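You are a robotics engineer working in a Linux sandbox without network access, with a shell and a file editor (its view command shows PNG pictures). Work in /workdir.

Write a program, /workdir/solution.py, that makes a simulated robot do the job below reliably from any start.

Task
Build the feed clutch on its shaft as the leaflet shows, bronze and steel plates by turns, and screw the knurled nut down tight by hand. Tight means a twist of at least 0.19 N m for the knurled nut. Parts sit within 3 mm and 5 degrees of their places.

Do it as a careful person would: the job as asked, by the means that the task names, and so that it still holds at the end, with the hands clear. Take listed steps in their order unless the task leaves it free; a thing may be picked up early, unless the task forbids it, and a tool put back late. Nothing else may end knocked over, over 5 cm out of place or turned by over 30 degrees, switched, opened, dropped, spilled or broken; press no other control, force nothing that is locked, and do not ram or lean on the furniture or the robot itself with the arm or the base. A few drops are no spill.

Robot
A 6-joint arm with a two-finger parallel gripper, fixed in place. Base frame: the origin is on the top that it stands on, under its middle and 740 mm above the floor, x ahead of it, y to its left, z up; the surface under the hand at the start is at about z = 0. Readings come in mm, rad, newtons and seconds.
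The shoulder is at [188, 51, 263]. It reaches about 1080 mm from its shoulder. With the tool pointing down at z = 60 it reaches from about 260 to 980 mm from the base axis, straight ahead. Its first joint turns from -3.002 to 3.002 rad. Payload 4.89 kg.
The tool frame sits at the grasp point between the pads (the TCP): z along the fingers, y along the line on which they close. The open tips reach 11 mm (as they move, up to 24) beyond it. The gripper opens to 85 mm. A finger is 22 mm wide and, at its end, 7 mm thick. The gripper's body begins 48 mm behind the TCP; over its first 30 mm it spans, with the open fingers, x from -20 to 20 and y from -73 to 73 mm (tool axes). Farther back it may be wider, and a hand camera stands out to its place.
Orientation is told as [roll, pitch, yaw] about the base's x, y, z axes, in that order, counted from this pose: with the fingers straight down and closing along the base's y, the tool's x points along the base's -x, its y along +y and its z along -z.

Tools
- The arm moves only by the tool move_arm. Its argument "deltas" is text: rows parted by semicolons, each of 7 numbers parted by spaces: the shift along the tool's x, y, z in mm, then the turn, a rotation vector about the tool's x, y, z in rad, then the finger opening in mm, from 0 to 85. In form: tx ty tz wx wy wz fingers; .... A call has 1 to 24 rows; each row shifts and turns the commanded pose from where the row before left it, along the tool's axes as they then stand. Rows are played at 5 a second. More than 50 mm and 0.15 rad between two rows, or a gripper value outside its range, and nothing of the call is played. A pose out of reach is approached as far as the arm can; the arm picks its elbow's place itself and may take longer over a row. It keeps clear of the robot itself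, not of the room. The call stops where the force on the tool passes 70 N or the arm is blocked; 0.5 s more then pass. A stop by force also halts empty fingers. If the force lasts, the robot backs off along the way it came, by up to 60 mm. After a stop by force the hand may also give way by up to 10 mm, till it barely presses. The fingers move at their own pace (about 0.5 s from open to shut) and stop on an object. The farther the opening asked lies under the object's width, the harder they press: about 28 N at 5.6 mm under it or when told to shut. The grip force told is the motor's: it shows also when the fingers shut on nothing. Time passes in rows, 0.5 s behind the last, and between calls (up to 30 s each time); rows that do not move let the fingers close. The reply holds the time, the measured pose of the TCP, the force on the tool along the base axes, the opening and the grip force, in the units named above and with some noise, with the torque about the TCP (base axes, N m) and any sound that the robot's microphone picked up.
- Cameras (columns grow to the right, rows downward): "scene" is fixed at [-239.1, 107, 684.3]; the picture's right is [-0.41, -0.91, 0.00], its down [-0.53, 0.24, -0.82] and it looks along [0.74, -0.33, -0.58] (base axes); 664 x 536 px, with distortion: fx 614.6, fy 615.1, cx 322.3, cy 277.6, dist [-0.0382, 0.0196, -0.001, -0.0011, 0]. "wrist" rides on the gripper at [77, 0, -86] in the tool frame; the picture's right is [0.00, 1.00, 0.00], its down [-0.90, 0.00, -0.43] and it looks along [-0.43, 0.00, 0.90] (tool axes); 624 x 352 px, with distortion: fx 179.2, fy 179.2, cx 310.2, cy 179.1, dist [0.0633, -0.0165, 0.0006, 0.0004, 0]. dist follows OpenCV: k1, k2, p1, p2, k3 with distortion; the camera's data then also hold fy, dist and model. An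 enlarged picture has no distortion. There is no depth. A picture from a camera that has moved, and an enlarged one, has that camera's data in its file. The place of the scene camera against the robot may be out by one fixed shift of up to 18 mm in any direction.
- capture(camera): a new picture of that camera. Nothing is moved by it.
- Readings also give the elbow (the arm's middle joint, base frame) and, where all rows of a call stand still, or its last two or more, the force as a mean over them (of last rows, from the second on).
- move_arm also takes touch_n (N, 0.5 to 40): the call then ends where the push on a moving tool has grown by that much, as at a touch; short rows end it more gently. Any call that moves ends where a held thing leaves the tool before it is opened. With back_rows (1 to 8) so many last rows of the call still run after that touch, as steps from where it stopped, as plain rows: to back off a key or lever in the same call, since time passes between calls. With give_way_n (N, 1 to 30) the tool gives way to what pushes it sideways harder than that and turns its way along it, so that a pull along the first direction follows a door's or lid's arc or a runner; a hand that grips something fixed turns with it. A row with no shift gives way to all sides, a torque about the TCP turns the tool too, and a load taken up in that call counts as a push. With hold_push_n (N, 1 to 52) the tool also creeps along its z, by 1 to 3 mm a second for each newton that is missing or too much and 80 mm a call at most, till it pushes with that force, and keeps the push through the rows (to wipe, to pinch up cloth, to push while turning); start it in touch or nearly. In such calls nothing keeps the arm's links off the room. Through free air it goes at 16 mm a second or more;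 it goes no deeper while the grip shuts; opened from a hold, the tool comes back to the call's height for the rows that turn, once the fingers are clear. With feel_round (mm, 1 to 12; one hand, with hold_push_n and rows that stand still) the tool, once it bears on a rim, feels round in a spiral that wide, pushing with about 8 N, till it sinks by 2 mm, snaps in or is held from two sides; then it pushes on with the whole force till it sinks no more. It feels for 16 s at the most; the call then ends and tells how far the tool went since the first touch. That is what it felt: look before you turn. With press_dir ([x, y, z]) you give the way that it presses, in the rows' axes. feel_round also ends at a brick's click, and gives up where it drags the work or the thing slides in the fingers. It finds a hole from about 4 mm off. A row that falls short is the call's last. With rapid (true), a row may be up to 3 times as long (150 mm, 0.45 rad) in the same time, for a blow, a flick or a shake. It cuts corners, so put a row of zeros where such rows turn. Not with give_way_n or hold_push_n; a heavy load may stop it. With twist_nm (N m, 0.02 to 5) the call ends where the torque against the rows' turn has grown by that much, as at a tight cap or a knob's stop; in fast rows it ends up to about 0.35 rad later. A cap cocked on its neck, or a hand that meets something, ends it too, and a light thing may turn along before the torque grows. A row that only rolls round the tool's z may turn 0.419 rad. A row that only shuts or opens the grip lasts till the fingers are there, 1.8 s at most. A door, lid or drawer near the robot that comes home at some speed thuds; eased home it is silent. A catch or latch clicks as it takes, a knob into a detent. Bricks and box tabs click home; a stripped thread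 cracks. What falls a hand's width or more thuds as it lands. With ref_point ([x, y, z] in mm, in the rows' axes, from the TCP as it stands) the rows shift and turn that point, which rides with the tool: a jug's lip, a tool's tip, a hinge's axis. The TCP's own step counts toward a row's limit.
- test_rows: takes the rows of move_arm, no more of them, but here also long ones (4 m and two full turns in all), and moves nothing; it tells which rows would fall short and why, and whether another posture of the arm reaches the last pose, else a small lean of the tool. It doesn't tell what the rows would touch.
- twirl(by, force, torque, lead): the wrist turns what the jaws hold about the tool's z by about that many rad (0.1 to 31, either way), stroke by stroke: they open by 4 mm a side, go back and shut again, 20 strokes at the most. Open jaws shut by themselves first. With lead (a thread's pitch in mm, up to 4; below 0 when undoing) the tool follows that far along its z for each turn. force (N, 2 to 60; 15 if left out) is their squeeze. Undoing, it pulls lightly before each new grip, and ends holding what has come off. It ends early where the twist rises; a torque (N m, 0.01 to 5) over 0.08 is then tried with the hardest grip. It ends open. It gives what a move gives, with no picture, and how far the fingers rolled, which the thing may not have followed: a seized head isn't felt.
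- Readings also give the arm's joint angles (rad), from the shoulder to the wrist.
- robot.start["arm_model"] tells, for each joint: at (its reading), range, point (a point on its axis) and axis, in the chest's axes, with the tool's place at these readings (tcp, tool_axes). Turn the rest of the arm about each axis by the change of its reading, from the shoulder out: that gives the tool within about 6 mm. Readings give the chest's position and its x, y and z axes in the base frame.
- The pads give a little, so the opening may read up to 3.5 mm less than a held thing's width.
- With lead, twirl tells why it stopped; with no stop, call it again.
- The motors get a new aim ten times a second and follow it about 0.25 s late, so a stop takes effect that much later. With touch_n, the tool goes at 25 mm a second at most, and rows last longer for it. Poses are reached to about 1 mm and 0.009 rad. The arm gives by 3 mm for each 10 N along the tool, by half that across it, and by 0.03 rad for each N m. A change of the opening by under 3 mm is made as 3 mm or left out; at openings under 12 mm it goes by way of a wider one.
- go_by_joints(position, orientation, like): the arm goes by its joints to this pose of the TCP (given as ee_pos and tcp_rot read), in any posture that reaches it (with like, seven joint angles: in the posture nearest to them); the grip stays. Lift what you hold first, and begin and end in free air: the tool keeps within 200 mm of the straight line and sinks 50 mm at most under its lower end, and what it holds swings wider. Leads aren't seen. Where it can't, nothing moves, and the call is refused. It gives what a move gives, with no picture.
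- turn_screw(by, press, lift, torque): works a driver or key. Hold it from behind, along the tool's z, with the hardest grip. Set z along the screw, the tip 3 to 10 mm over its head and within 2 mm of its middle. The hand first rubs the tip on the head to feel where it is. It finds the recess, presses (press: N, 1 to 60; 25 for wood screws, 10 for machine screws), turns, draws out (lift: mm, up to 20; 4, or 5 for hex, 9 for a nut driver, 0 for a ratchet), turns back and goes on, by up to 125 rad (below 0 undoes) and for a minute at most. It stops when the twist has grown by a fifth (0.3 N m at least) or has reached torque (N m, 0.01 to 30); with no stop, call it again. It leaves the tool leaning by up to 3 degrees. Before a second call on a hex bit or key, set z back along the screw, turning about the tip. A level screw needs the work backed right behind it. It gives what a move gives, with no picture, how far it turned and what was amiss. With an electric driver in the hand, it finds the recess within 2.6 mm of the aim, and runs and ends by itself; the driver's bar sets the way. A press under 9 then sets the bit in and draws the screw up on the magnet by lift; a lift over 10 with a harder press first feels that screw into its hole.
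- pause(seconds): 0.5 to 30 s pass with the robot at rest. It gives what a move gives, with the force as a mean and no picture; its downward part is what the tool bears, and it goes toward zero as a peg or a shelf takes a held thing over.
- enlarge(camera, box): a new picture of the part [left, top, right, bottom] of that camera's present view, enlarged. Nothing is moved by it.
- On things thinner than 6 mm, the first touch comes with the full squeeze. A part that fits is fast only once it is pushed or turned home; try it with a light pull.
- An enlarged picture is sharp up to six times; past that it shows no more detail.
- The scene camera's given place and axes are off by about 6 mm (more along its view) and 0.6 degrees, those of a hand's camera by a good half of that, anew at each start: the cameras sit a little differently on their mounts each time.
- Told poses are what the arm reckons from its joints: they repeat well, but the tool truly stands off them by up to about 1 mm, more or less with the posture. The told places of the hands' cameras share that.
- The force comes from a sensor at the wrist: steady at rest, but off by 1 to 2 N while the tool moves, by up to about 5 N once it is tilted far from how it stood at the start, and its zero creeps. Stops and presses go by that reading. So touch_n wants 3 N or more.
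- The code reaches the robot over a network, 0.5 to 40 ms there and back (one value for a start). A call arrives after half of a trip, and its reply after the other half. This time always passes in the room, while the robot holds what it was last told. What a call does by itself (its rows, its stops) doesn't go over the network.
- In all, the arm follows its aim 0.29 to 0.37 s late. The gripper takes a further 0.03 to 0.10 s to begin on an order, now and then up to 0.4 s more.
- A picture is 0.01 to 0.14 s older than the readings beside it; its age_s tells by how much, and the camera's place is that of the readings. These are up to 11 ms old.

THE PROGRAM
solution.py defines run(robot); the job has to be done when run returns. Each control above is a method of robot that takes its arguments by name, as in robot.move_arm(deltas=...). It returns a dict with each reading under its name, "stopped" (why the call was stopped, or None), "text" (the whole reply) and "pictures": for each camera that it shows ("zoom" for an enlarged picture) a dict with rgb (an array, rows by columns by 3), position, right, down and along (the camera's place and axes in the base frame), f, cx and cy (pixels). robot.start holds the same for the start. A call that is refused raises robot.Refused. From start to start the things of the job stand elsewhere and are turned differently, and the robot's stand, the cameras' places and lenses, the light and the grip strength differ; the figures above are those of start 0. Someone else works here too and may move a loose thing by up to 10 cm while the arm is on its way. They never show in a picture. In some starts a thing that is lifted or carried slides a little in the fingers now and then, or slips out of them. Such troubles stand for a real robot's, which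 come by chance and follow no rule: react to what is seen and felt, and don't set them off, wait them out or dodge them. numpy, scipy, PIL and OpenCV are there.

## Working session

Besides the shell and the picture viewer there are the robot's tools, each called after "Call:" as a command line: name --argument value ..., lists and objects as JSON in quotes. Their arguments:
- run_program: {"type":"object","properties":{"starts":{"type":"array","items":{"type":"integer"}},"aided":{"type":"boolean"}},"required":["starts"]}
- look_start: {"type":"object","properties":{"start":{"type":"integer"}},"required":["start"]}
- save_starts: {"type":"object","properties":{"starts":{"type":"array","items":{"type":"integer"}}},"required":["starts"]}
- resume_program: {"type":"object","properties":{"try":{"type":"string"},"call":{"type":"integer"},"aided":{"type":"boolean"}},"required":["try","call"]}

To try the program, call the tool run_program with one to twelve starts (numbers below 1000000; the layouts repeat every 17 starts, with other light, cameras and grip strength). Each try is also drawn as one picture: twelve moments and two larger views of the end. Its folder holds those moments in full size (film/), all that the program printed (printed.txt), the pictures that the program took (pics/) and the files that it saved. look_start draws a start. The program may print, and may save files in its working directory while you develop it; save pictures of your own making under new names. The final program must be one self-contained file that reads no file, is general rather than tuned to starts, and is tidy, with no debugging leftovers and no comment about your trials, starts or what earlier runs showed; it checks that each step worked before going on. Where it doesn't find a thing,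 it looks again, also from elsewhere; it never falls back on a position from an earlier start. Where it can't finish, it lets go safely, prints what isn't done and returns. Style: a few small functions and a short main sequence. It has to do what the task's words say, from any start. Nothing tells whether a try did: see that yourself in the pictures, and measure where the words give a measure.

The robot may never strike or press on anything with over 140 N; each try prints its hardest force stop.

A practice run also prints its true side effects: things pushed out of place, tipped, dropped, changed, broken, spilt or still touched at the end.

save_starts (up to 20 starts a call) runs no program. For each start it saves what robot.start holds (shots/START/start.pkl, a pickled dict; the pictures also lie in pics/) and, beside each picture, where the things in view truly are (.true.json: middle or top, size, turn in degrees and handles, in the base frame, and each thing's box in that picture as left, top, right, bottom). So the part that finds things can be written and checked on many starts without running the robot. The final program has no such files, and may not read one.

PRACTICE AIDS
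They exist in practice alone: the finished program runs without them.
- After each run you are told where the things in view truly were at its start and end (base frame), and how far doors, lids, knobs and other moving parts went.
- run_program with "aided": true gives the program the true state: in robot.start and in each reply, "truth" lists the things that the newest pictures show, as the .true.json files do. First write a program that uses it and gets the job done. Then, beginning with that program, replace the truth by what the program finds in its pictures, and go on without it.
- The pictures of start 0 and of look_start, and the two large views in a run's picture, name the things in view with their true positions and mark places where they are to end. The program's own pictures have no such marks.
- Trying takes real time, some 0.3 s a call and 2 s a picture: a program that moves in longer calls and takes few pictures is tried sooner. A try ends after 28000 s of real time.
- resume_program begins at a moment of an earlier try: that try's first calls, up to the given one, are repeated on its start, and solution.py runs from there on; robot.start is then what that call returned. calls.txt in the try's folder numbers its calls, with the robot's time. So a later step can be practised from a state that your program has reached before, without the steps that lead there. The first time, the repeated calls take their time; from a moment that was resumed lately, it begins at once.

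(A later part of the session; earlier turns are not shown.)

```bash
cd /workdir && cat src/f_bench.py src/g_survey.py src/h_handling.py
```

```text
class Bench:
    """What is known of the things on the bench."""

    PEDESTAL = 24.0

    def __init__(self):
        self.stand, self.grey = None, None
        self.boards, self.leaflet, self.pegs = [], [], []
        self.loose, self.stack = [], []
        self.fallen = set()      # the kinds of part that may lie any way up
        self.doubts = []         # places where a part was looked for in vain
        self.searches = 0        # how often the bench was searched in vain
        self.unchecked = False   # the next part may be on the shaft already
        self.tight = False

    def missing(self):
        """The parts that are neither on the shaft nor known to lie anywhere."""
        return Counter(ORDER[len(self.stack):]) - Counter(part.kind for part in self.loose)

    def due(self):
        return ORDER[len(self.stack)]

    def next_part(self):
        """Of the loose parts of the kind that is due, the one that lies flattest and nearest."""
        parts = [part for part in self.loose if part.kind is self.due()]
        return min(parts, key=lambda part: apart(part.middle, self.stand[:3, 3]) + 900 * tilt_of(part.frame), default=None)

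    def seat(self, count=None):
        """Where the next part belongs, or the one that follows so many."""
        return raised(self.stand, SHAFT_SEAT + sum(part.kind.rise for part in self.stack[:count]))

    def floors(self):
        plates = [Block(raised(board, 7), (134, 124, 7), 6) for board in self.boards]
        return plates + ([] if self.stand is None else [Block(raised(self.stand, 6), (54, 36, 6), 6)])

    def fixtures(self):
        return [*ROBOT_FOOT, *self.leaflet, *self.pegs]

    def shaft(self):
        if self.stand is None:
            return []
        bolts = [post(self.stand @ pose((x, y, 0)), 7, 19) for x, y in product((-48, 48), (-30, 30))]
        return [post(self.stand, 22, 27), post(self.stand, 8, SHAFT_TOP + 2), *bolts]

    def built(self):
        """The parts on the shaft. The hub's flange lies within the drum, so only its splines count."""
        return [post(part.frame, 15, HUB.height) if part.kind is SPLINED_HUB else part.block(0) for part in self.stack]

    def obstacles(self, but=None, floors=True):
        parts = [part.block() for part in self.loose if part is not but] + self.built()
        return self.fixtures() + self.shaft() + parts + ([TABLE, *self.floors()] if floors else [])

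    def under_fingers(self, kind):
        """What the fingertips may only just clear. The lugs of bronze plates are held outside the drum."""
        return [TABLE, *self.floors(), *([] if kind is BRONZE_PLATE else self.built())]

    def hiding(self, place, but=None):
        """Tests for points in the things that stand near a place."""
        near = [part.hides for part in self.loose + self.stack if part is not but and apart(part.middle, place) < 110]
        return near + [lambda points: STAND.contains(carry(inv(self.stand), points))]

    def add(self, part):
        """Notes a loose part, and the peg that it sits on."""
        self.loose.append(part)
        known = any(apart(peg.frame[:3, 3], part.middle) < 15 for peg in self.pegs)
        if abs(part.frame[2, 3] - self.PEDESTAL) < 1 and not known:
            self.pegs.append(post(at_height(part.frame, 0), part.kind.shape.radius - 3, 30))

    def supports(self, kind, place, doubt):
        """The heights on which a part may rest at a place that is known to within `doubt`."""
        gaps = [(floor.distance(place, level=True), 2 * floor.half[2]) for floor in self.floors()]
        heights = [top for gap, top in gaps if gap < doubt] + [0.0] * all(gap > -doubt for gap, _ in gaps)
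        return heights + [self.PEDESTAL] * (kind.shape.height < 6 and BOARD.height in heights)

    def rested(self, kind, frame, eye, highest=False):
        """The pose shifted along the line of sight till the part rests on the nearest or the highest support."""
        if kind.reversible and tilt_of(frame) > np.pi / 2:
            frame = frame @ pose(kind.shape.height * UP, (np.pi, 0, 0))
        if tilt_of(frame) < 8 * DEG:
            frame, lowest = upright(frame), frame[:3, 3]
        else:
            frame = frame @ spin(0 if kind.folds else np.arctan2(frame[2, 1], frame[2, 0]))
            lowest, highest = min(carry(frame, kind.shape.rims), key=lambda point: point[2]), False
        drops = np.array(self.supports(kind, lowest, 4)) - lowest[2]
        sight = frame[:3, 3] - eye
        return pose(sight / sight[2] * (max(drops) if highest else min(drops, key=abs))) @ frame

    def tilts(self, kind, place):
        """The tilts in degrees at which a part may have come to rest about a place."""
        shape, fallen = kind.shape, kind in self.fallen
        props = [abs(floor.distance(place, level=True)) for floor in self.floors()]
        if fallen:
            props += [block.distance(place, level=True) for block in self.pegs + self.fixtures() + self.shaft()]
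            props += [part.block().distance(place, level=True) for part in self.loose if apart(part.middle, place) > 12]
        propped = min(props) < shape.radius + 12
        if shape.height < 6:
            return [15, 40] * bool(fallen and propped)
        return [18, 30, 45] * bool(propped) + ([90] if kind.reversible else [90, 110, 180]) * fallen

    def postures(self, kind, place):
        """Poses in which a part may lie about a place: the flat ones and the others."""
        shape = kind.shape
        turns = np.arange(0, 2 * np.pi / kind.folds, 12 * DEG)[:8] if kind.folds else [0]
        heights = self.supports(kind, place, 20)
        flat, leaning = [pose((*place[:2], z), (0, 0, turn)) for z in heights for turn in turns], []
        for tilt, way, turn in product(self.tilts(kind, place), range(0, 360, 30), turns[::2]):
            frame = pose(place, heading(way * DEG) * tilt * DEG) @ pose(-UP * shape.height / 2, (0, 0, turn))
            leaning.append(raised(frame, min(heights) - carry(frame, shape.rims)[:, 2].min()))
        return flat, leaning

    def looks_right(self, kind, frame, view):
        """Whether the part has its kind's colour, allowing for shadow, sheen and glare that washes it out."""
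        shade = view.shade_of(kind.shape, frame) - self.grey
        gains = (1, 1.6) if shade[0] > 0.55 else (1,)
        return max(kind.suits(shade * (1, gain, gain), shadow=0.3, sheen=0.6) for gain in gains) > 0.25

    def locate(self, part, *views):
        """Fits a part to one or two views, near where it is thought to lie: (score, part)."""
        kind, place = part.kind, part.middle
        flat, leaning = self.postures(kind, place)
        score, frame = fit_in_views(kind, flat, views, (9, 9, 9, 1e-4, 1e-4, 0.3))
        if leaning:
            other, tilted = fit_in_views(kind, [*leaning, part.frame], views, (9, 9, 3, 0.2, 0.2, 0.3))
            likely = any(abs(tilt_of(tilted) / DEG - tilt) < 20 for tilt in self.tilts(kind, place))
            if other > score + 0.04 and tilt_of(tilted) > 8 * DEG and likely:
                score, frame = other, tilted
        score *= self.looks_right(kind, frame, views[0])
        return score, Part(kind, self.rested(kind, frame, views[0].eye, highest=len(views) == 1))

    def forget(self, kind):
        """Gives up where the parts of a kind were thought to be."""
        self.loose = [part for part in self.loose if part.kind is not kind]
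        self.fallen.add(kind)

    def out_of_sight(self, points, eye):
        """Which points on the bench lie in or behind fixed things, or far from the job."""
        rays = points[..., None, :] + np.linspace(0, 0.7, 30)[:, None] * (eye - points)[..., None, :]
        blocks = (*ROBOT_FOOT, *self.leaflet, post(self.stand, 22 if self.stack else 0, self.seat()[2, 3] + 30))
        hidden = np.min([block.distance(rays).min(-1) for block in blocks], 0) < 10
        near_job = np.min([floor.distance(points, level=True) for floor in self.floors()], 0) < 230
        return hidden | ~near_job


def leaflet_blocks(edge):
    """The two leaves of the standing leaflet and the wall behind it, from the frame of its lower front edge."""
    front = edge @ pose(turn=(60 * DEG, 0, 0)) @ pose((0, 158, -4))
    back = edge @ pose((0, 220, 0), (104 * DEG, 0, 0)) @ pose((0, 140, 0))
    wall = Block(edge @ pose((0, 345, 500)), (700, 100, 500))
    return [Block(front, (211, 158, 4), margin=2), Block(back, (211, 140, 4), margin=10), wall]


# ------------------------------------------------------------ looking about

def visit(arm, bench, place, yaw):
    """Brings the open hand, pointing down, as near to the place as there is room for."""
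    shifts = sorted(product(range(-300, 301, 30), range(-300, 301, 30), (0, 70)), key=norm)
    for near in np.array_split(shifts, range(20, len(shifts), 100)):
        tools = np.stack([looking_down(place + shift, yaw) for shift in near])
        free = (clearance(tools, hand_balls(85), bench.obstacles()) > 25) & (posture(tools)[0] > 8)
        if free.any():
            arm.opening = 85.0
            return arm.travel(tools[free.argmax()], bench.obstacles())
    raise Setback("a place to look from is out of reach")


def find_stand(arm, bench):
    """Finds the blue plate with the shaft, going round the robot if the first pictures do not show it."""
    views = [View(picture) for picture in arm.robot.start["pictures"].values()]
    for bearing in (0, -50, 50, -100, 100, -150, 150):
        for guess in stand_guesses(views)[:2]:
            place = guess[:3, 3]
            if not 250 < apart(place, AXIS) < 900:
                continue
            visit(arm, bench, place + 400 * UP, bearing_of(place))
            view = arm.close_up(place + 50 * UP, 130)
            turned = [guess @ spin(turn) for turn in np.arange(0, np.pi, 8 * DEG)]
            score, frame = search(STAND, turned, view, 50, (20, 20, 3, 0.01, 0.01, 0.2))
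            if score > 0.3:
                return upright(frame)
        visit(arm, bench, AXIS + 520 * heading(bearing * DEG) + 420 * UP, bearing * DEG)
        views = arm.panorama()
    raise Setback("the shaft is nowhere to be seen")


def calibrate(views, stand):
    """Fits the camera's seat on the hand and the stand's pose together: (mount error, stand)."""
    def unpack(values):
        return pose(values[:3], values[3:6]), pose((*values[6:8], 0), (0, 0, values[8]))

    def misses(values):
        error, frame = unpack(values)
        parts = [np.arctan(v.misfit(m, frame, v.told @ error)) * np.sqrt(m[3]) for v, m in zip(views, matches)]
        return np.concatenate([*parts, values[:3] / 3, values[3:6] / 0.007])

    frames = [search(STAND, [stand], view, 14, (9, 9, 9, 0.02, 0.02, 0.1))[1] for view in views]
    values = np.r_[np.zeros(6), stand[:2, 3], yaw_of(stand)]
    for reach in (1.0, 1.0, 0.7):
        matches = [view.match(STAND, frame, reach) for view, frame in zip(views, frames)]
        values = least_squares(misses, values, x_scale=[1, 1, 1, 0.01, 0.01, 0.01, 1, 1, 0.01]).x
        error, stand = unpack(values)
        frames = [stand] * len(views)
        for view in views:
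            view.camera = view.told @ error
    return error, stand


def find_furniture(bench, views):
    """Finds the two parts boards and the leaflet."""
    centre = bench.stand[:3, 3]
    plan = Plan(centre, 640, 4, BOARD.height)
    boards = plan.oblongs(plan.blend(views, woody), 280, 260, 0.4)[:2]
    bench.boards = [refine(BOARD, board, views, (6, 6, 0.1, 0.001, 0.001, 0.05), (6, 4, 2))[1] for _, board in boards]
    plan = Plan(centre, 520, 4, 0)
    paper = plan.blend(views, lambda colours: np.clip(colours[..., 0] / 0.5, 0, 1))
    sheets = plan.oblongs(paper, 420, 60, 0.45, within=340, open_back=True)
    trace('furniture', None, boards=[(round(float(a), 2), b[:2, 3]) for a, b in boards], sheets=[(round(float(a), 2), b[:2, 3], round(yaw_of(b) / DEG)) for a, b in sheets])
    if len(boards) < 2 or not sheets:
        bench.searches += 1
        raise Setback("the parts boards or the leaflet are not to be seen")
    bench.leaflet = leaflet_blocks(sheets[0][1] @ pose((0, -30, 0)))


def study_stand(arm, bench):
    """Looks at the stand from all sides and two heights, and learns the bench and the camera from that."""
    stand = find_stand(arm, bench)
    place = stand[:3, 3] * (1, 1, 0)
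    rolls = (np.array([-135, -45, 45, 135]) + (0, -20, 20)[bench.searches % 3]) * DEG
    close, wide = [], []
    for yaw, aside in zip(bearing_of(place) + rolls, (-80, -80, 80, 80)):
        visit(arm, bench, place + 340 * UP + aside * heading(bearing_of(place) + np.pi / 2), yaw)
        close.append(arm.close_up(place + 50 * UP, 100))
        wide += arm.panorama()
    arm.mount_error, bench.stand = calibrate(close, stand)
    for view in wide:
        view.camera = view.told @ arm.mount_error
        trace('wide', view)
    bench.grey = np.percentile([bench_grey(shades(view.rgb[::4, ::4])) for view in wide], 35, axis=0)
    find_furniture(bench, wide)
    place = bench.stand[:3, 3]
    for yaw in bearing_of(place) + rolls[::-1]:
        visit(arm, bench, place + 170 * UP, yaw)
        close += [arm.close_up(place + 12 * UP, 75), arm.close_up(place + 110 * UP, 30)]
    arm.mount_error, bench.stand = calibrate(close, bench.stand)
    for view in close:
        trace('cal', view, stand=bench.stand)


def lookouts(bench):
    """Places and headings from which the bench is searched, first along the row of boards, then beside it.

    Each new search turns the camera on, and every other one is made from lower down.
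    """
    first, second = (board[:3, 3] for board in bench.boards)
    row = unit((second - first) * (1, 1, 0))
    row *= np.sign(row @ (first + second - 2 * AXIS)) or 1
    yaw, height = np.arctan2(row[1], row[0]) + 100 * DEG * bench.searches, (330, 220)[bench.searches % 2]
    for aside, turn in ((0, 0), (130, 0.6), (-130, -0.6)):
        for along in (-450, -150, 150, 450)[::-1 if aside > 0 else 1]:
            place = (first + second) / 2 + along * row + aside * np.cross(UP, row)
            yield np.r_[place[:2], height], yaw + turn


def identify(arm, bench):
    """Adds the parts that show from where the tool is to those known on the bench."""
    seen = []
    for view in arm.panorama():
        plan = Plan(view.eye, 400, 2.5, 22)
        hidden = bench.out_of_sight(plan.points[::3, ::3], view.eye).repeat(3, 0).repeat(3, 1)
        seen += sightings(view, plan, set(bench.missing()), hidden[:len(plan.points), :len(plan.points)])
    seen.sort(key=lambda sighting: -sighting[0])
    while seen:
        place = seen[0][2]
        here = {kind: at for _, kind, at in seen[::-1] if apart(at, place) < 25}
        seen = [sighting for sighting in seen if apart(sighting[2], place) >= 25]
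        known = any(apart(part.middle, place) < part.kind.shape.radius + 14 for part in bench.loose)
        doubtful = sum(apart(doubt, place) < 25 for doubt in bench.doubts) > 1
        if known or doubtful or here.keys().isdisjoint(bench.missing()):
            continue
        view = arm.close_up(place, 55, bench.hiding(place))
        fits = [bench.locate(Part(kind, pose(at - UP * kind.shape.height / 2)), view) for kind, at in here.items()]
        trace('fit', view, here=here, fits=fits)
        score, part = max(fits, key=lambda fit: fit[0])
        if score > 0.3:
            bench.add(part)


def survey(arm, bench):
    """Looks for the parts whose places are not known."""
    for place, yaw in lookouts(bench):
        visit(arm, bench, place, yaw)
        identify(arm, bench)
        if not bench.missing():
            break
    trace('survey', None, missing=[k.name for k in bench.missing().elements()])
    if bench.next_part() is None:
        bench.doubts, bench.loose, bench.unchecked = [], [], True
        bench.searches += 1
        raise Setback(f"the {bench.due().name} is nowhere to be seen")


# ------------------------------------------------------ taking and putting down

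SPARE_OPENING = 12.0
HOVER = 45.0


def backed(tools, distance):
    return tools @ pose((0, 0, -distance))


def grasp_pose(kind, way, lean, grip):
    """The tool's pose in the part's frame. A positive lean brings the camera over the part."""
    height, beyond = grip
    turned = pose(height * UP, (0, 0, way * DEG)) @ pose(turn=(0, lean * DEG, 0))
    return backed(turned @ TOOL_DOWN, tip_reach(kind.width) - beyond)


def lies_low(tools):
    """Whether hand or wrist would come down among things that the camera has not seen."""
    return (-tools[:, 2, 2] < np.cos(66 * DEG)) | (posture(tools)[1][..., 2].min(1) < 100)


def plan_grasp(arm, bench, part):
    """The tool's pose for the grasp that has room and leans least."""
    kind, best = part.kind, (-np.inf, None)
    things, floors = bench.obstacles(but=part, floors=False), bench.under_fingers(kind)
    wide, shut = hand_balls(kind.width + SPARE_OPENING), hand_balls(kind.width)
    for lean in sorted([*range(-32, 181, 8), *range(-48, -180, -8)], key=abs):
        awkward = 0.08 * abs(lean) + 3 * (abs(lean) > kind.lean)
        if 6 - awkward < best[0]:
            break
        ranks = np.repeat(range(len(kind.grips)), len(kind.ways))
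        tools = part.frame @ np.stack([grasp_pose(kind, way, lean, grip) for grip in kind.grips for way in kind.ways])
        room = np.min([clearance(backed(tools, back), wide, things) for back in (0, 20, HOVER)], 0)
        above = np.minimum(clearance(tools, wide, floors), clearance(tools, shut, floors))
        merit = np.minimum(room, 6) - awkward - ranks - 0.2 * arm.effort(tools) - (tools[:, 2, 2] > -0.62)
        merit[(room < 0) | (above < 0.3) | lies_low(tools)] = -np.inf
        best = max(best, (merit.max(), tools[merit.argmax()]), key=lambda choice: choice[0])
    if best[1] is None:
        raise Setback(f"there is no room to take hold of the {kind.name}")
    return best[1]


def look_at(arm, bench, part):
    shape = part.kind.shape
    return arm.close_up(part.middle, shape.radius + shape.height / 3 + 16, bench.hiding(part.middle, but=part))


def approach(arm, bench, part):
    """Brings the hand over a loose part and measures its pose from two places on the way."""
    kind, yaw = part.kind, yaw_of(plan_grasp(arm, bench, part) @ TOOL_DOWN)
    aside = min((70 * heading(yaw + turn * DEG) for turn in (90, -90)),
                key=lambda shift: abs(apart(part.middle + shift, AXIS) - 580))
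    visit(arm, bench, part.middle + aside + 150 * UP, yaw)
    far = look_at(arm, bench, part)
    score, seen = bench.locate(part, far)
    trace('far', far, score=score, part=seen)
    if score < 0.3:
        raise Setback(f"the {kind.name} is no longer where it was seen")
    part.frame = seen.frame
    arm.travel(backed(plan_grasp(arm, bench, part), HOVER), bench.obstacles())
    near = look_at(arm, bench, part)
    score, seen = bench.locate(part, near, far)
    trace('near', near, score=score, part=seen)
    if score < 0.28:
        raise Setback(f"the {kind.name} has moved")
    part.frame = seen.frame


def take(arm, bench, part):
    """Closes the fingers on a part whose pose is known."""
    kind, goal = part.kind, plan_grasp(arm, bench, part)
    arm.opening = kind.width + SPARE_OPENING
    arm.travel(backed(goal, HOVER - 15), bench.obstacles(but=part))
    if not arm.line(goal, touch_n=6) and norm((arm.tool - goal)[:3, 3]) > 2.5:
        arm.line(backed(goal, HOVER))
        raise Setback(f"the fingers met something on the way to the {kind.name}")
    if kind.shape.height < 6 and clearance(goal[None], hand_balls(kind.width), [TABLE, *bench.floors()])[0] < 1.5:
        arm.line(raised(goal, -7), step=1, touch_n=4)
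        arm.line(raised(arm.tool, tip_reach(kind.width) - tip_reach(arm.opening)))
    arm.grip(0)
    trace('gripped', None, gap=arm.gap, off=(arm.tool - goal)[:3, 3], lean=np.arccos(-(inv(goal) @ part.frame)[2, 2].clip(-1, 1)) / DEG)
    if not -6 < arm.gap - kind.width < 3:
        arm.grip(kind.width + SPARE_OPENING)
        arm.line(backed(goal, HOVER))
        raise Setback(f"the fingers did not close on the {kind.name}")
    arm.held = Part(kind, inv(arm.tool) @ part.frame)


def pick_up(arm, bench, part):
    bench.doubts.append(part.middle)
    approach(arm, bench, part)
    take(arm, bench, part)
    bench.doubts.pop()
    bench.loose.remove(part)
    arm.line(raised(arm.aim, 25), touch_n=15)
    if arm.stopped:
        raise Setback(f"the {part.kind.name} did not come up")


def is_awkward(held):
    """Whether the part sits too much aslant in the fingers to go on the shaft."""
    return np.arccos(-held.frame[2, 2].clip(-1, 1)) > (held.kind.lean + 7) * DEG


def free_places(bench, radius):
    """Clear places on the boards, those at an easy distance from the robot first."""
    grid = [(x, y, BOARD.height) for x, y in product(range(-105, 106, 15), range(-90, 91, 15))]
    places = np.vstack([carry(board, grid) for board in bench.boards])
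    room = np.min([block.distance(places + 10 * UP) for block in bench.obstacles(floors=False)], 0) - radius
    merit = np.minimum(room, 50) - 0.1 * np.abs(apart(places, AXIS) - 580)
    return [places[i] for i in np.argsort(-merit) if room[i] > 12]


def plan_put_down(arm, bench):
    """The tool's pose that stands the held part on a clear place, upright if the hand has room for that."""
    held = arm.held
    things, floors = bench.obstacles(floors=False), [TABLE, *bench.floors()]
    level = inv(held.frame)
    towards_plumb = unit(np.cross(level[:3, 2], -UP))
    for tilt, place in product((0, 15, 30, 45, 60, 68, 90, 135, 180), free_places(bench, held.kind.shape.radius)[:60:3]):
        frame = pose(turn=tilt * DEG * towards_plumb) @ pose(-UP * held.kind.shape.height / 2)
        frame = raised(frame, -carry(frame, held.kind.shape.rims)[:, 2].min())
        tools = np.stack([pose(place, yaw * DEG * UP) @ frame @ level for yaw in range(0, 360, 15)])
        wide = hand_balls(arm.gap + SPARE_OPENING)
        room = np.min([clearance(t, wide, things) for t in (tools, backed(tools, HOVER), raised(tools, 20))], 0)
        merit = np.minimum(room, 15) - arm.effort(tools)
        merit[(room < 4) | (clearance(tools, hand_balls(arm.gap), floors) < -3) | lies_low(tools)] = -np.inf
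        if merit.max() > -np.inf:
            return tools[merit.argmax()]
    raise Setback(f"there is no room to put the {held.kind.name} down")


def put_down(arm, bench):
    """Stands the held part on a board, so that it can be taken afresh."""
    goal = plan_put_down(arm, bench)
    arm.travel(raised(goal, 20), bench.obstacles())
    arm.line(raised(goal, -15), step=2, touch_n=4)
    part = arm.carried()
    trace('put', None, part=part, stop=arm.stopped[:40])
    arm.let_go(SPARE_OPENING)
    if tilt_of(part.frame) < 55 * DEG:
        part.frame = at_height(upright(part.frame), BOARD.height)
    bench.loose.append(part)
    arm.line(backed(arm.aim, HOVER))
```

```bash
cd /workdir && cat src/i_mounting.py dev_head.py m_x.py
```

```text
# --------------------------------------------------------- building the clutch

THREAD_PITCH = 1.75
NUT_TORQUE = 0.35
WIGGLE, ONE_SPLINE = (3, -6, 10, -14, 7), (5,) * 13


def measure_held(arm, bench):
    """Measures how the part sits in the fingers."""
    kind, expected = arm.held.kind, arm.carried()
    view = arm.close_up(expected.middle, kind.shape.radius + kind.shape.height / 4 + 6)
    grip = carry(arm.tool, (0, 0, tip_reach(arm.gap) - 4))
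    swung = [pose(grip, arm.tool[:3, 1] * tilt * DEG) @ pose(-grip) @ expected.frame for tilt in (0, -10, 10, -20, 20)]
    score, frame = fit_part(kind, swung, view, 10, (4, 4, 4, 0.2, 0.2, 0.2))
    trace('held', view, score=score, part=Part(kind, frame), expected=expected.frame)
    if score < 0.25 or not bench.looks_right(kind, frame, view):
        raise Setback(f"the {kind.name} is not to be made out in the fingers")
    arm.held.frame = inv(arm.tool) @ frame


def placings(bench, kind):
    """The poses in which a part fits on its seat: lugs in the drum's slots, teeth between the hub's splines."""
    seat = bench.seat()
    for part in bench.stack:
        if (kind, part.kind) in ((BRONZE_PLATE, CLUTCH_DRUM), (STEEL_PLATE, SPLINED_HUB)):
            seat = seat @ spin(yaw_of(inv(seat) @ part.frame))
    count = kind.folds or 24
    return np.stack([seat @ spin(2 * np.pi * i / count) for i in range(count)])


def carry_to_shaft(arm, bench):
    """Holds the part over the shaft, turned so that the hand has room all the way down."""
    options = placings(bench, arm.held.kind)
    heights = (SHAFT_TOP + 12, max(options[0, 2, 3], 70))
    high, low = (at_height(options, z) @ inv(arm.held.frame) for z in heights)
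    blocks = [TABLE, *bench.fixtures(), *(part.block() for part in bench.loose)]
    room = np.minimum(clearance(high, hand_balls(85), blocks), clearance(low, hand_balls(85), blocks))
    merit = np.minimum(room, 20) - arm.effort(high)
    if room[merit.argmax()] < 2:
        raise Setback(f"the hand has no room at the shaft as it holds the {arm.held.kind.name}")
    arm.travel(high[merit.argmax()], bench.obstacles())


def aim_at_shaft(arm, bench):
    """Lines the held part up just over the shaft's tip. Returns its pose on its seat."""
    now = arm.carried()
    placing = min(placings(bench, now.kind), key=lambda option: abs(yaw_of(inv(option) @ now.frame)))
    if not now.kind.folds:
        placing = placing @ spin(yaw_of(inv(placing) @ now.frame))
    arm.settle(at_height(placing, SHAFT_TOP + 3) @ inv(arm.held.frame))
    return placing


def release_height(bench, held, placing):
    """How low the hand can bring the part's foot."""
    heights = np.arange(placing[2, 3] + 0.5, SHAFT_TOP, 0.5)
    tools = at_height(np.tile(placing, (len(heights), 1, 1)), heights) @ inv(held.frame)
    blocks = bench.fixtures() + bench.shaft() + bench.under_fingers(held.kind)
    blocked = clearance(tools, hand_balls(held.kind.width + 1), blocks) < 0.3
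    return heights[blocked].max(initial=heights[0] - 0.5) + 0.5


def work_down(arm, bench, depth, turns=WIGGLE):
    """Lowers the tool by so much along the shaft, and tells whether it got there.

    Where it catches, it pushes lightly and tries these turns.
    """
    goal = arm.tool[2, 3] - depth
    for _ in range(4):
        arm.line(at_height(arm.aim, goal), step=3, touch_n=8)
        caught = arm.tool[2, 3]
        trace('lowered', None, short=caught - goal, at=(arm.carried().frame - bench.stand)[:3, 3] if arm.held else None)
        if caught < goal + 1.2:
            return True
        for turn in (0, *turns):
            arm.press(6, bench.stand[:3, 3], turn * DEG)
            trace('pressed', None, turn=turn, short=arm.tool[2, 3] - goal)
            if arm.stopped:
                arm.press(6, bench.stand[:3, 3], -np.sign(turn) * 2 * DEG)
                break
            if arm.tool[2, 3] < max(caught - 3, goal + 1.2):
                break
        else:
            break
    return False


def start_nut(arm, bench):
    """Turns the nut on under a light push, and tells by a light pull whether its thread has caught."""
    arm.line(raised(arm.aim, -9), step=1.5, touch_n=4)
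    arm.press(5, bench.stand[:3, 3], -70 * DEG)
    trace('started', None, at=(arm.carried().frame - bench.stand)[:3, 3], stop=arm.stopped)
    caught = not arm.line(raised(arm.aim, 7), step=1, touch_n=10)
    trace('pulled', None, at=(arm.carried().frame - bench.stand)[:3, 3], caught=caught, F=STATE['reply']['contact_force'])
    return caught


def thread(arm, bench):
    """Slides the held part down the shaft as far as the hand gets; tells whether it went over the tip.

    The pressure plate hides its splines, so it is turned on and on till they drop in.
    """
    kind, placing = arm.held.kind, aim_at_shaft(arm, bench)
    if kind is KNURLED_NUT:
        return start_nut(arm, bench)
    depth = arm.carried().frame[2, 3] - release_height(bench, arm.held, placing)
    work_down(arm, bench, depth, ONE_SPLINE if kind is PRESSURE_PLATE else WIGGLE)
    return arm.carried().frame[2, 3] < THREAD_TOP - 4


def draw_off(arm):
    """Lifts the held part to just above the shaft."""
    arm.line(raised(arm.aim, SHAFT_TOP + 12 - arm.carried().frame[2, 3]), step=5, touch_n=15)


def mount(arm, bench):
    """Threads the held part on the shaft and lets it go as near its seat as the hand gets."""
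    kind = arm.held.kind
    carry_to_shaft(arm, bench)
    for _ in range(3):
        measure_held(arm, bench)
        if is_awkward(arm.held):
            return
        if thread(arm, bench):
            break
        draw_off(arm)
    else:
        raise Setback(f"the {kind.name} does not go over the shaft's tip")
    arm.let_go(8)
    bench.unchecked = True
    arm.line(at_height(arm.aim, max(arm.aim[2, 3] + 30, SHAFT_TOP + 20)))


def views_of_shaft(arm, bench):
    """Close views of the shaft from one side after another, the first from where the hand is if that will do."""
    place, yaw = bench.stand[:3, 3], yaw_of(arm.tool @ TOOL_DOWN)
    nut = next((part for part in bench.stack if part.kind is KNURLED_NUT), None)
    ready = apart(arm.tool[:3, 3], place) < 25 and tilt_of(arm.tool @ TOOL_DOWN) < 10 * DEG and arm.tool[2, 3] < 200
    for turn in (0, 70, -70):
        if turn or not ready:
            visit(arm, bench, place + 175 * UP, yaw + turn * DEG)
        if arm.gap < 80:
            arm.grip(85)
        yield arm.close_up(place + 90 * UP, 62, bench.hiding(place, but=nut))


def fit_on_shaft(bench, kind, seat, view):
    """The part as it shows on the shaft, on its seat or caught above it, or None."""
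    score, frame = refine(kind.shape, seat, [view], (0.4, 0.4, 3, 0.02, 0.02, 0.1))
    if score < 0.5:
        turns = np.arange(0, 2 * np.pi / kind.folds, 15 * DEG) if kind.folds else [0]
        tilts = [0 * UP] + [17 * DEG * heading(way * DEG) for way in range(0, 360, 45) if kind.shape.height < 15]
        guesses = [pose((*seat[:2, 3], z), tilt) @ spin(yaw_of(seat) + turn)
                   for z in np.arange(seat[2, 3], SHAFT_TOP + 2, 3) for tilt in tilts for turn in turns]
        guesses.sort(key=lambda guess: -view.slide(kind.shape, guess, 0)[0])
        fits = [refine(kind.shape, guess, [view], (1, 1, 4, 0.1, 0.1, 0.2), (3, 2, 1.2, 0.7, 0.5)) for guess in guesses[:8]]
        other, caught = max(fits, key=lambda fit: fit[0])
        if other > score + 0.08:
            score, frame = other, caught
    trace('seated', view, score=score, part=Part(kind, frame), off=(frame - seat)[:3, 3])
    if score > 0.3 and frame[2, 3] > seat[2, 3] - 3.5 and bench.looks_right(kind, frame, view):
        return Part(kind, frame)
    return None


def find_on_shaft(arm, bench, kind, seat):
    """Looks for a part on the shaft: (part or None, the last view)."""
    for view in views_of_shaft(arm, bench):
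        part = fit_on_shaft(bench, kind, seat, view)
        if part:
            break
    return part, view


def over_shaft(arm, bench, yaws, opening):
    """Brings the empty hand right over the shaft, at the heading among these that suits it best."""
    tools = np.stack([looking_down(bench.stand[:3, 3] + (SHAFT_TOP + 45) * UP, yaw) for yaw in yaws])
    room = clearance(at_height(tools, 100), hand_balls(opening), bench.fixtures())
    above = tools[np.argmax(np.minimum(room, 20) - arm.effort(tools))]
    arm.travel(above, bench.obstacles())
    arm.opening = opening
    arm.settle(above)


def tamp(arm, bench, part):
    """Presses a plate that has caught on the hub flat with the fingertips, on one side after another."""
    across_slope = np.arctan2(part.frame[1, 2], part.frame[0, 2]) + np.pi / 2
    drum_top = bench.stack[1].frame[2, 3] + DRUM.height
    for aside in (45, -45, 0):
        over_shaft(arm, bench, across_slope + np.array([aside, aside + 180]) * DEG, 32.0)
        sank = work_down(arm, bench, arm.tool[2, 3] - tip_reach(arm.gap) - drum_top + 2)
        arm.line(at_height(arm.aim, SHAFT_TOP + 30))
        if sank:
            break


def follow_drum(bench, view):
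    """The drum turns freely on the shaft, so its turn is measured anew."""
    drum = bench.stack[1]
    view.blockers = view.blockers[:1] + bench.hiding(drum.middle, but=drum)
    score, frame = fit_part(CLUTCH_DRUM, [drum.frame], view, 0, (0.3, 0.3, 1, 0.001, 0.001, 0.1))
    trace('drum', None, score=score, yaw=yaw_of(frame) / DEG)
    if score > 0.25:
        drum.frame = drum.frame @ spin(yaw_of(inv(drum.frame) @ frame))


def check_shaft(arm, bench):
    """Counts the part that is due as fitted if it lies on its seat, and frees it if it has caught."""
    kind, seat = bench.due(), bench.seat()
    part, view = find_on_shaft(arm, bench, kind, placings(bench, kind)[0])
    highest = SHAFT_TOP + 2 if kind is KNURLED_NUT else seat[2, 3] + 3.5
    if part and part.frame[2, 3] < highest and tilt_of(part.frame) < 5 * DEG:
        part.frame = seat @ spin(yaw_of(inv(seat) @ part.frame))
        bench.stack.append(part)
        arm.failures.clear()
    elif part and kind in (BRONZE_PLATE, STEEL_PLATE) and (tilt_of(part.frame) > 5 * DEG or part.frame[2, 3] < 87):
        return tamp(arm, bench, part)
    elif part:
        take(arm, bench, part)
        draw_off(arm)
    bench.unchecked = False
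    if BRONZE_PLATE in ORDER[len(bench.stack):][:1]:
        follow_drum(bench, view)


def nut_height(arm, bench):
    """How high the nut's foot stands on the shaft."""
    nut, _ = find_on_shaft(arm, bench, KNURLED_NUT, bench.seat(-1))
    if nut is None:
        bench.stack.pop()
        raise Setback("the knurled nut is not to be seen on the shaft")
    return nut.frame[2, 3]


def straddle_nut(arm, bench, foot):
    over_shaft(arm, bench, np.arange(0, 360, 15) * DEG, KNURLED_NUT.width + SPARE_OPENING)
    if not arm.line(at_height(arm.aim, foot + 3 + tip_reach(KNURLED_NUT.width)), step=5, touch_n=6):
        raise Setback("the fingers met something on the way to the knurled nut")


def final_twist(arm):
    """Grips the nut and turns on by small steps; returns the twist that it holds against."""
    idle = arm.twist
    arm.grip(0)
    for _ in range(12):
        arm.play([arm.aim @ spin(0.015)] * 3)
        trace('twist', None, twist=arm.twist - idle)
        if arm.twist - idle > NUT_TORQUE:
            break
    twist = arm.twist - idle
    arm.let_go(SPARE_OPENING)
    return twist


def tighten(arm, bench):
    """Runs the nut down with the fingers, and checks that it lies on the collar and holds against a twist."""
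    straddle_nut(arm, bench, nut_height(arm, bench))
    for _ in range(3):
        arm.twirl(by=16, torque=NUT_TORQUE, lead=THREAD_PITCH)
        if arm.stopped:
            break
    twist = final_twist(arm)
    arm.line(raised(arm.aim, 25))
    foot = nut_height(arm, bench)
    trace('tight', None, twist=twist, foot=foot)
    if foot < bench.seat(-1)[2, 3] + 3.5:
        bench.tight = twist > NUT_TORQUE
    elif twist > NUT_TORQUE:
        straddle_nut(arm, bench, foot)
        arm.twirl(by=-7, force=40, lead=-THREAD_PITCH)
        arm.let_go(SPARE_OPENING)
        raise Setback("the knurled nut bound before it was down")


import pickle, time, traceback, base64, types
LOG = []
RESUME = None
np.set_printoptions(suppress=True, precision=2, linewidth=200)
KINDS = {k.name: k for k in ORDER}
def slim(v):
    return None if v is None else dict(rgb=cv2.imencode('.jpg', v.rgb.astype(np.uint8), [1, 97])[1], told=v.told, camera=v.camera, f=v.focal, c=v.centre, tool=v.tool, gap=v.gap)
def plain(x):
    if isinstance(x, Part): return (x.kind.name, x.frame.copy())
    if isinstance(x, Exception): return str(x)
    if isinstance(x, dict): return {getattr(k, 'name', k): plain(v) for k, v in x.items()}
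    if isinstance(x, (list, tuple)): return [plain(v) for v in x]
    return x
def freeze(x):
    if isinstance(x, Part): return ('Part', x.kind.name, x.frame.copy())
    if isinstance(x, Kind): return ('Kind', x.name)
    if isinstance(x, Block): return ('Block', x.frame, x.half, x.rounding, x.margin)
    if isinstance(x, set): return ('set', [k.name for k in x])
    if isinstance(x, list): return [freeze(v) for v in x]
    return x
def thaw(x):
    if isinstance(x, tuple) and x and isinstance(x[0], str) and x[0] == 'set': return {KINDS[n] for n in x[1]}
    if isinstance(x, tuple) and x and isinstance(x[0], str): return Part(KINDS[x[1]], x[2]) if x[0] == 'Part' else KINDS[x[1]] if x[0] == 'Kind' else Block(*x[1:])
    if isinstance(x, list): return [thaw(v) for v in x]
    return x
STATE = {}
def snapshot():
    arm, bench = STATE['arm'], STATE['bench']
    a = {k: freeze(v) for k, v in vars(arm).items() if k not in ('robot', 'lens')}
    a['lens'] = dict(f=arm.lens['f'], cx=arm.lens['cx'], cy=arm.lens['cy'], shape=arm.lens['rgb'].shape)
    return dict(arm=a, bench={k: freeze(v) for k, v in vars(bench).items()}, calls=STATE['calls'])
def trace(tag, view, **data):
    if data.pop('state', False): LOG.append(('state', None, snapshot(), STATE['calls']))
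    LOG.append((tag, slim(view), plain(data), STATE['calls']))
    if tag in ('wide', 'fit', 'cal'): return
    def show(v):
        if isinstance(v, Part): return '%s %s yaw %.1f tilt %.1f' % (v.kind.name, v.frame[:3, 3].round(1), yaw_of(v.frame) / DEG, tilt_of(v.frame) / DEG)
        if isinstance(v, np.ndarray) and v.shape == (4, 4): return '%s' % v[:3, 3].round(1)
        if isinstance(v, (float, np.floating)): return '%.2f' % v
        return str(v)
    STATE['out'].write('%d %s %s\n' % (STATE['calls'], tag, ' '.join('%s=%s' % (k, show(v)) for k, v in data.items()))); STATE['out'].flush()
def trace_step(arm, bench):
    LOG.append(('state', None, snapshot(), STATE['calls']))
def instrument(robot):
    STATE.update(calls=0, out=open('trace.txt', 'w'))
    orig = Arm.picture
    def pic(self, *a):
        v = orig(self, *a); v.tool = self.tool.copy(); v.gap = self.gap; return v
    Arm.picture = pic
    for name in ('move_arm', 'enlarge', 'twirl', 'pause', 'test_rows', 'capture'):
        def wrap(f, name=name):
            def g(**k):
                r = f(**k); STATE['calls'] += 1; STATE['reply'] = r
                extra = [l for l in r['text'].split('\n') if not l.startswith(('t:', 'ee_pos', 'tcp_rot', 'joint', 'elbow', 'chest', 'finger_', 'contact_force', 'mean force', 'ft_torque'))]
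                extra = [l for l in extra if l and 'changed by as much as was asked' not in l and 'hardest press of' not in l and 'stops so far' not in l]
                if name != 'enlarge' and extra:
                    STATE['out'].write('%d   ! %s t=%.0f F=%s gap=%s %s\n' % (STATE['calls'], name, r['t'], r['contact_force'], r['finger_gap'], ' | '.join(extra)))
                return r
            return g
        setattr(robot, name, wrap(getattr(robot, name)))
def trace_begin(robot, arm, bench):
    STATE.update(arm=arm, bench=bench)
    if RESUME:
        for k, v in RESUME['arm'].items():
            if k != 'lens': setattr(arm, k, thaw(v))
        for k, v in RESUME['bench'].items(): setattr(bench, k, thaw(v))
        STATE['calls'] = RESUME['calls']
    return arm, bench
real_run = run
def experiment(robot): real_run(robot)
def run(robot):
    instrument(robot)
    if RESUME:
        lens = dict(RESUME['arm']['lens']); lens['rgb'] = np.zeros(lens['shape'], np.uint8)
        robot.start['pictures'] = dict(wrist=lens)
    try:
        experiment(robot)
    except BaseException:
        traceback.print_exc()
    STATE['out'].write('cpu %.0f\n' % time.process_time()); STATE['out'].flush()
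    pickle.dump(LOG, open('log.pkl', 'wb'))


def spoil(arm, bench, kind, tilt):
    """Leaves the part at this true tilt."""
    part = bench.next_part()
    approach(arm, bench, part)
    flip = pose(UP * kind.shape.height, (np.pi, 0, 0))
    grips = kind.grips
    if kind is CLUTCH_DRUM: kind.grips = ((17, 3),)
    if kind is SPLINED_HUB: kind.grips = ((11, 4),)
    if kind.reversible: kind.grips = ((1, 4),) if kind is KNURLED_NUT else ((7, 4),)
    part.frame = part.frame @ flip
    take(arm, bench, part)
    kind.grips = grips
    bench.loose.remove(part)
    arm.line(raised(arm.aim, 25))
    held = arm.held
    things, floors = bench.obstacles(floors=False), [TABLE, *bench.floors()]
    level = inv(held.frame); axis = unit(np.cross(level[:3, 2], -UP)); goal = None
    for place in free_places(bench, 40)[:60:3]:
        frame = pose(turn=(180 - tilt) * DEG * axis) @ pose(-UP * kind.shape.height / 2)
        frame = raised(frame, -carry(frame, kind.shape.rims)[:, 2].min())
        tools = np.stack([pose(place, yaw * DEG * UP) @ frame @ level for yaw in range(0, 360, 15)])
        room = np.min([clearance(t, hand_balls(arm.gap + 12), things) for t in (tools, backed(tools, HOVER), raised(tools, 20))], 0)
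        merit = np.minimum(room, 15) - arm.effort(tools)
        merit[(room < 4) | (clearance(tools, hand_balls(arm.gap), floors) < -3) | (posture(tools)[1][..., 2].min(1) < 80)] = -np.inf
        if merit.max() > -np.inf: goal = tools[merit.argmax()]; break
    if goal is None: arm.line(raised(arm.aim, -25)); arm.let_go(12); arm.line(backed(arm.aim, HOVER)); raise Setback('no goal')
    arm.travel(raised(goal, 20), bench.obstacles())
    arm.line(raised(goal, -15), step=2, touch_n=4)
    arm.let_go(SPARE_OPENING)
    arm.line(backed(arm.aim, HOVER))
    trace('spoiled', None, kind=kind.name, tilt=tilt)
    recover(arm, bench)


def experiment(robot):
    arm, bench = Arm(robot), Bench()
    arm, bench = trace_begin(robot, arm, bench)
    while not bench.loose:
        trace_step(arm, bench); advance(arm, bench)
    for kind, tilt in CASES:
        bench.due = lambda: kind
        arm.failures.clear()
        if bench.next_part() is None: survey(arm, bench)
        try:
            spoil(arm, bench, kind, tilt)
        except Exception as e:
            print('spoil failed', kind.name, repr(e)[:80]); recover(arm, bench); continue
        for i in range(14):
            due = bench.__dict__.pop('due'); trace_step(arm, bench); bench.due = due
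            try:
                if arm.held and not is_awkward(arm.held):
                    arm.line(raised(arm.aim, 40)); measure_held(arm, bench)
                    if not is_awkward(arm.held):
                        put_down(arm, bench); print('righted', kind.name, tilt, i); break
                bench.unchecked = False
                advance(arm, bench)
            except Setback as setback:
                print(f"Setback: {setback}."); trace('setback', None, why=setback); recover(arm, bench)
        else:
            print('NOT righted', kind.name)
    recover(arm, bench)
    del bench.due
CASES = [(PRESSURE_PLATE, 116), (SPLINED_HUB, 100), (CLUTCH_DRUM, 92), (CLUTCH_SPRING, 90), (KNURLED_NUT, 90)]
```

```bash
cd /workdir && cat tr.sh; ./tr.sh 32 16 zzz | cut -c1-220 | tail -90
```

```text
#!/bin/bash
# tr.sh RUN START [grep -v pattern]
grep -v "${3:- far \| near \| drum score}" /workdir/runs/$(printf %03d $1)_start$2/trace.txt | sed 's/  */ /g; s/\[ /[/g' | cut -c1-${W:-190}
18 furniture boards=[(0.75, array([817.92, -294.28])), (0.61, array([353.92, -322.28]))] sheets=[(0.71, array([561.92, -546.28]), -174)]
66 survey missing=[]
68 far score=0.70 part=pressure plate [281.9 -353.6 14. ] yaw 0.2 tilt 0.0
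70 near score=0.69 part=pressure plate [281.2 -353.2 14. ] yaw 0.2 tilt 0.0
73 gripped gap=49.60 off=[0.03 -0.24 0.33] lean=120.00
79 spoiled kind=pressure plate tilt=116
84 survey missing=[]
86 far score=0.72 part=pressure plate [236.2 -415.3 27.5] yaw 100.2 tilt 178.7
88 near score=0.71 part=pressure plate [235.7 -415.9 27.3] yaw 94.7 tilt 179.3
91 gripped gap=49.90 off=[0.26 0.14 0.21] lean=128.00
95 put part=pressure plate [270.3 -419.2 38.5] yaw -30.1 tilt 68.1 stop=stopped in row 11: the force on the tool
99 far score=0.39 part=pressure plate [283.4 -432.5 27.5] yaw 152.9 tilt 178.8
101 near score=0.61 part=pressure plate [283.4 -431.4 14. ] yaw -6.5 tilt 0.0
104 gripped gap=49.90 off=[-0.03 0.44 -0.25] lean=0.00
107 held score=0.72 part=pressure plate [282.7 -429.4 78.2] yaw -5.8 tilt 0.3 expected=[283.2 -431. 78.9]
109 put part=pressure plate [265.1 -416.5 13.4] yaw -0.0 tilt 0.4 stop=stopped in row 13: the force on the tool
113 far score=0.62 part=splined hub [836.6 -536.8 0. ] yaw 57.5 tilt 0.0
115 near score=0.52 part=splined hub [836.8 -536.4 0. ] yaw 57.6 tilt 0.0
118 gripped gap=30.10 off=[0.07 -0.21 -0.1 ] lean=136.00
120 ! move_arm t=158 F=[2.8, -0.5, -0.4] gap=0.0 stopped in row 20: the held thing left the tool; the commanded pose is now the measured one
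124 far score=0.58 part=clutch drum [601.7 -407.2 0. ] yaw 8.4 tilt 0.0
126 near score=0.53 part=clutch drum [601.1 -407.8 0. ] yaw 8.4 tilt 0.0
129 gripped gap=61.60 off=[-0.25 0.44 -0.06] lean=136.00
134 spoiled kind=clutch drum tilt=92
150 survey missing=[]
152 far score=0.50 part=clutch drum [732.6 -395.3 44.9] yaw 75.8 tilt 90.1
154 near score=0.13 part=clutch drum [743.4 -396.5 14. ] yaw 165.3 tilt 0.0
154 setback why=the clutch drum has moved
201 survey missing=['clutch drum']
201 setback why=the clutch drum is nowhere to be seen
279 survey missing=[]
281 far score=0.31 part=clutch drum [817.8 -471.7 38.9] yaw 0.0 tilt 100.4
283 near score=0.15 part=clutch drum [811.2 -457. 0. ] yaw 59.3 tilt 0.0
283 setback why=the clutch drum has moved
328 survey missing=[]
330 far score=0.32 part=clutch drum [815.3 -475.9 44.1] yaw 52.1 tilt 111.0
332 near score=0.20 part=clutch drum [780.8 -473.4 30.4] yaw 24.5 tilt 90.9
332 setback why=the clutch drum has moved
378 survey missing=['clutch drum']
378 setback why=the clutch drum is nowhere to be seen
445 survey missing=[]
447 far score=0.50 part=clutch drum [817.5 -442.2 30.6] yaw 39.7 tilt 90.6
449 near score=0.44 part=clutch drum [817.1 -441.9 30.1] yaw 39.0 tilt 89.9
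452 gripped gap=65.60 off=[0.05 -0.52 1.75] lean=64.00
454 setback why=the fingers did not close on the clutch drum
502 survey missing=[]
505 far score=0.39 part=clutch drum [826.3 -439.8 30.7] yaw 39.8 tilt 90.5
507 near score=0.32 part=clutch drum [825.9 -439.8 30.7] yaw 40.1 tilt 90.6
510 gripped gap=65.60 off=[0.38 -0.61 2.5 ] lean=80.00
512 setback why=the fingers did not close on the clutch drum
559 survey missing=[]
561 far score=0.53 part=clutch drum [830. -438.1 30.7] yaw 48.6 tilt 90.8
563 near score=0.44 part=clutch drum [829.7 -436.9 30.5] yaw 48.1 tilt 90.4
566 gripped gap=65.60 off=[0.98 -0.67 2.05] lean=96.00
568 setback why=the fingers did not close on the clutch drum
571 far score=0.72 part=clutch spring [265. -515.5 0. ] yaw 9.2 tilt 0.0
573 near score=0.60 part=clutch spring [265.2 -514.9 0. ] yaw 9.0 tilt 0.0
576 gripped gap=32.00 off=[0. 0.31 -0.4 ] lean=120.00
578 ! move_arm t=944 F=[1.8, 0.4, -0.9] gap=0.0 stopped in row 4: the held thing left the tool; the commanded pose is now the measured one
582 far score=0.88 part=knurled nut [361.8 -438. 14. ] yaw -0.2 tilt 0.0
584 near score=0.89 part=knurled nut [361.5 -437.5 14. ] yaw 3.6 tilt 0.0
587 gripped gap=35.20 off=[0.61 0.14 0.15] lean=120.00
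593 spoiled kind=knurled nut tilt=90
650 survey missing=[]
652 far score=0.75 part=knurled nut [724.6 -380.7 32. ] yaw -44.2 tilt 87.2
654 near score=0.66 part=knurled nut [722.1 -377.9 32. ] yaw -44.2 tilt 87.2
657 gripped gap=35.50 off=[0.09 -0.11 0.07] lean=40.00
660 put part=knurled nut [355.1 -382.9 22.5] yaw -75.2 tilt 15.1 stop=stopped in row 10: the force on the tool
664 far score=0.89 part=knurled nut [354.6 -382.1 14. ] yaw -2.5 tilt 0.0
666 near score=0.90 part=knurled nut [353.9 -382.2 14. ] yaw -2.7 tilt 0.0
669 gripped gap=35.20 off=[-0.39 0.08 0.1 ] lean=0.00
672 held score=0.87 part=knurled nut [353.8 -382.3 78.4] yaw -2.8 tilt 0.6 expected=[354.2 -381.8 79. ]
674 put part=knurled nut [354.1 -382.9 13.2] yaw 0.0 tilt 0.2 stop=stopped in row 13: the force on the tool
cpu 463
```

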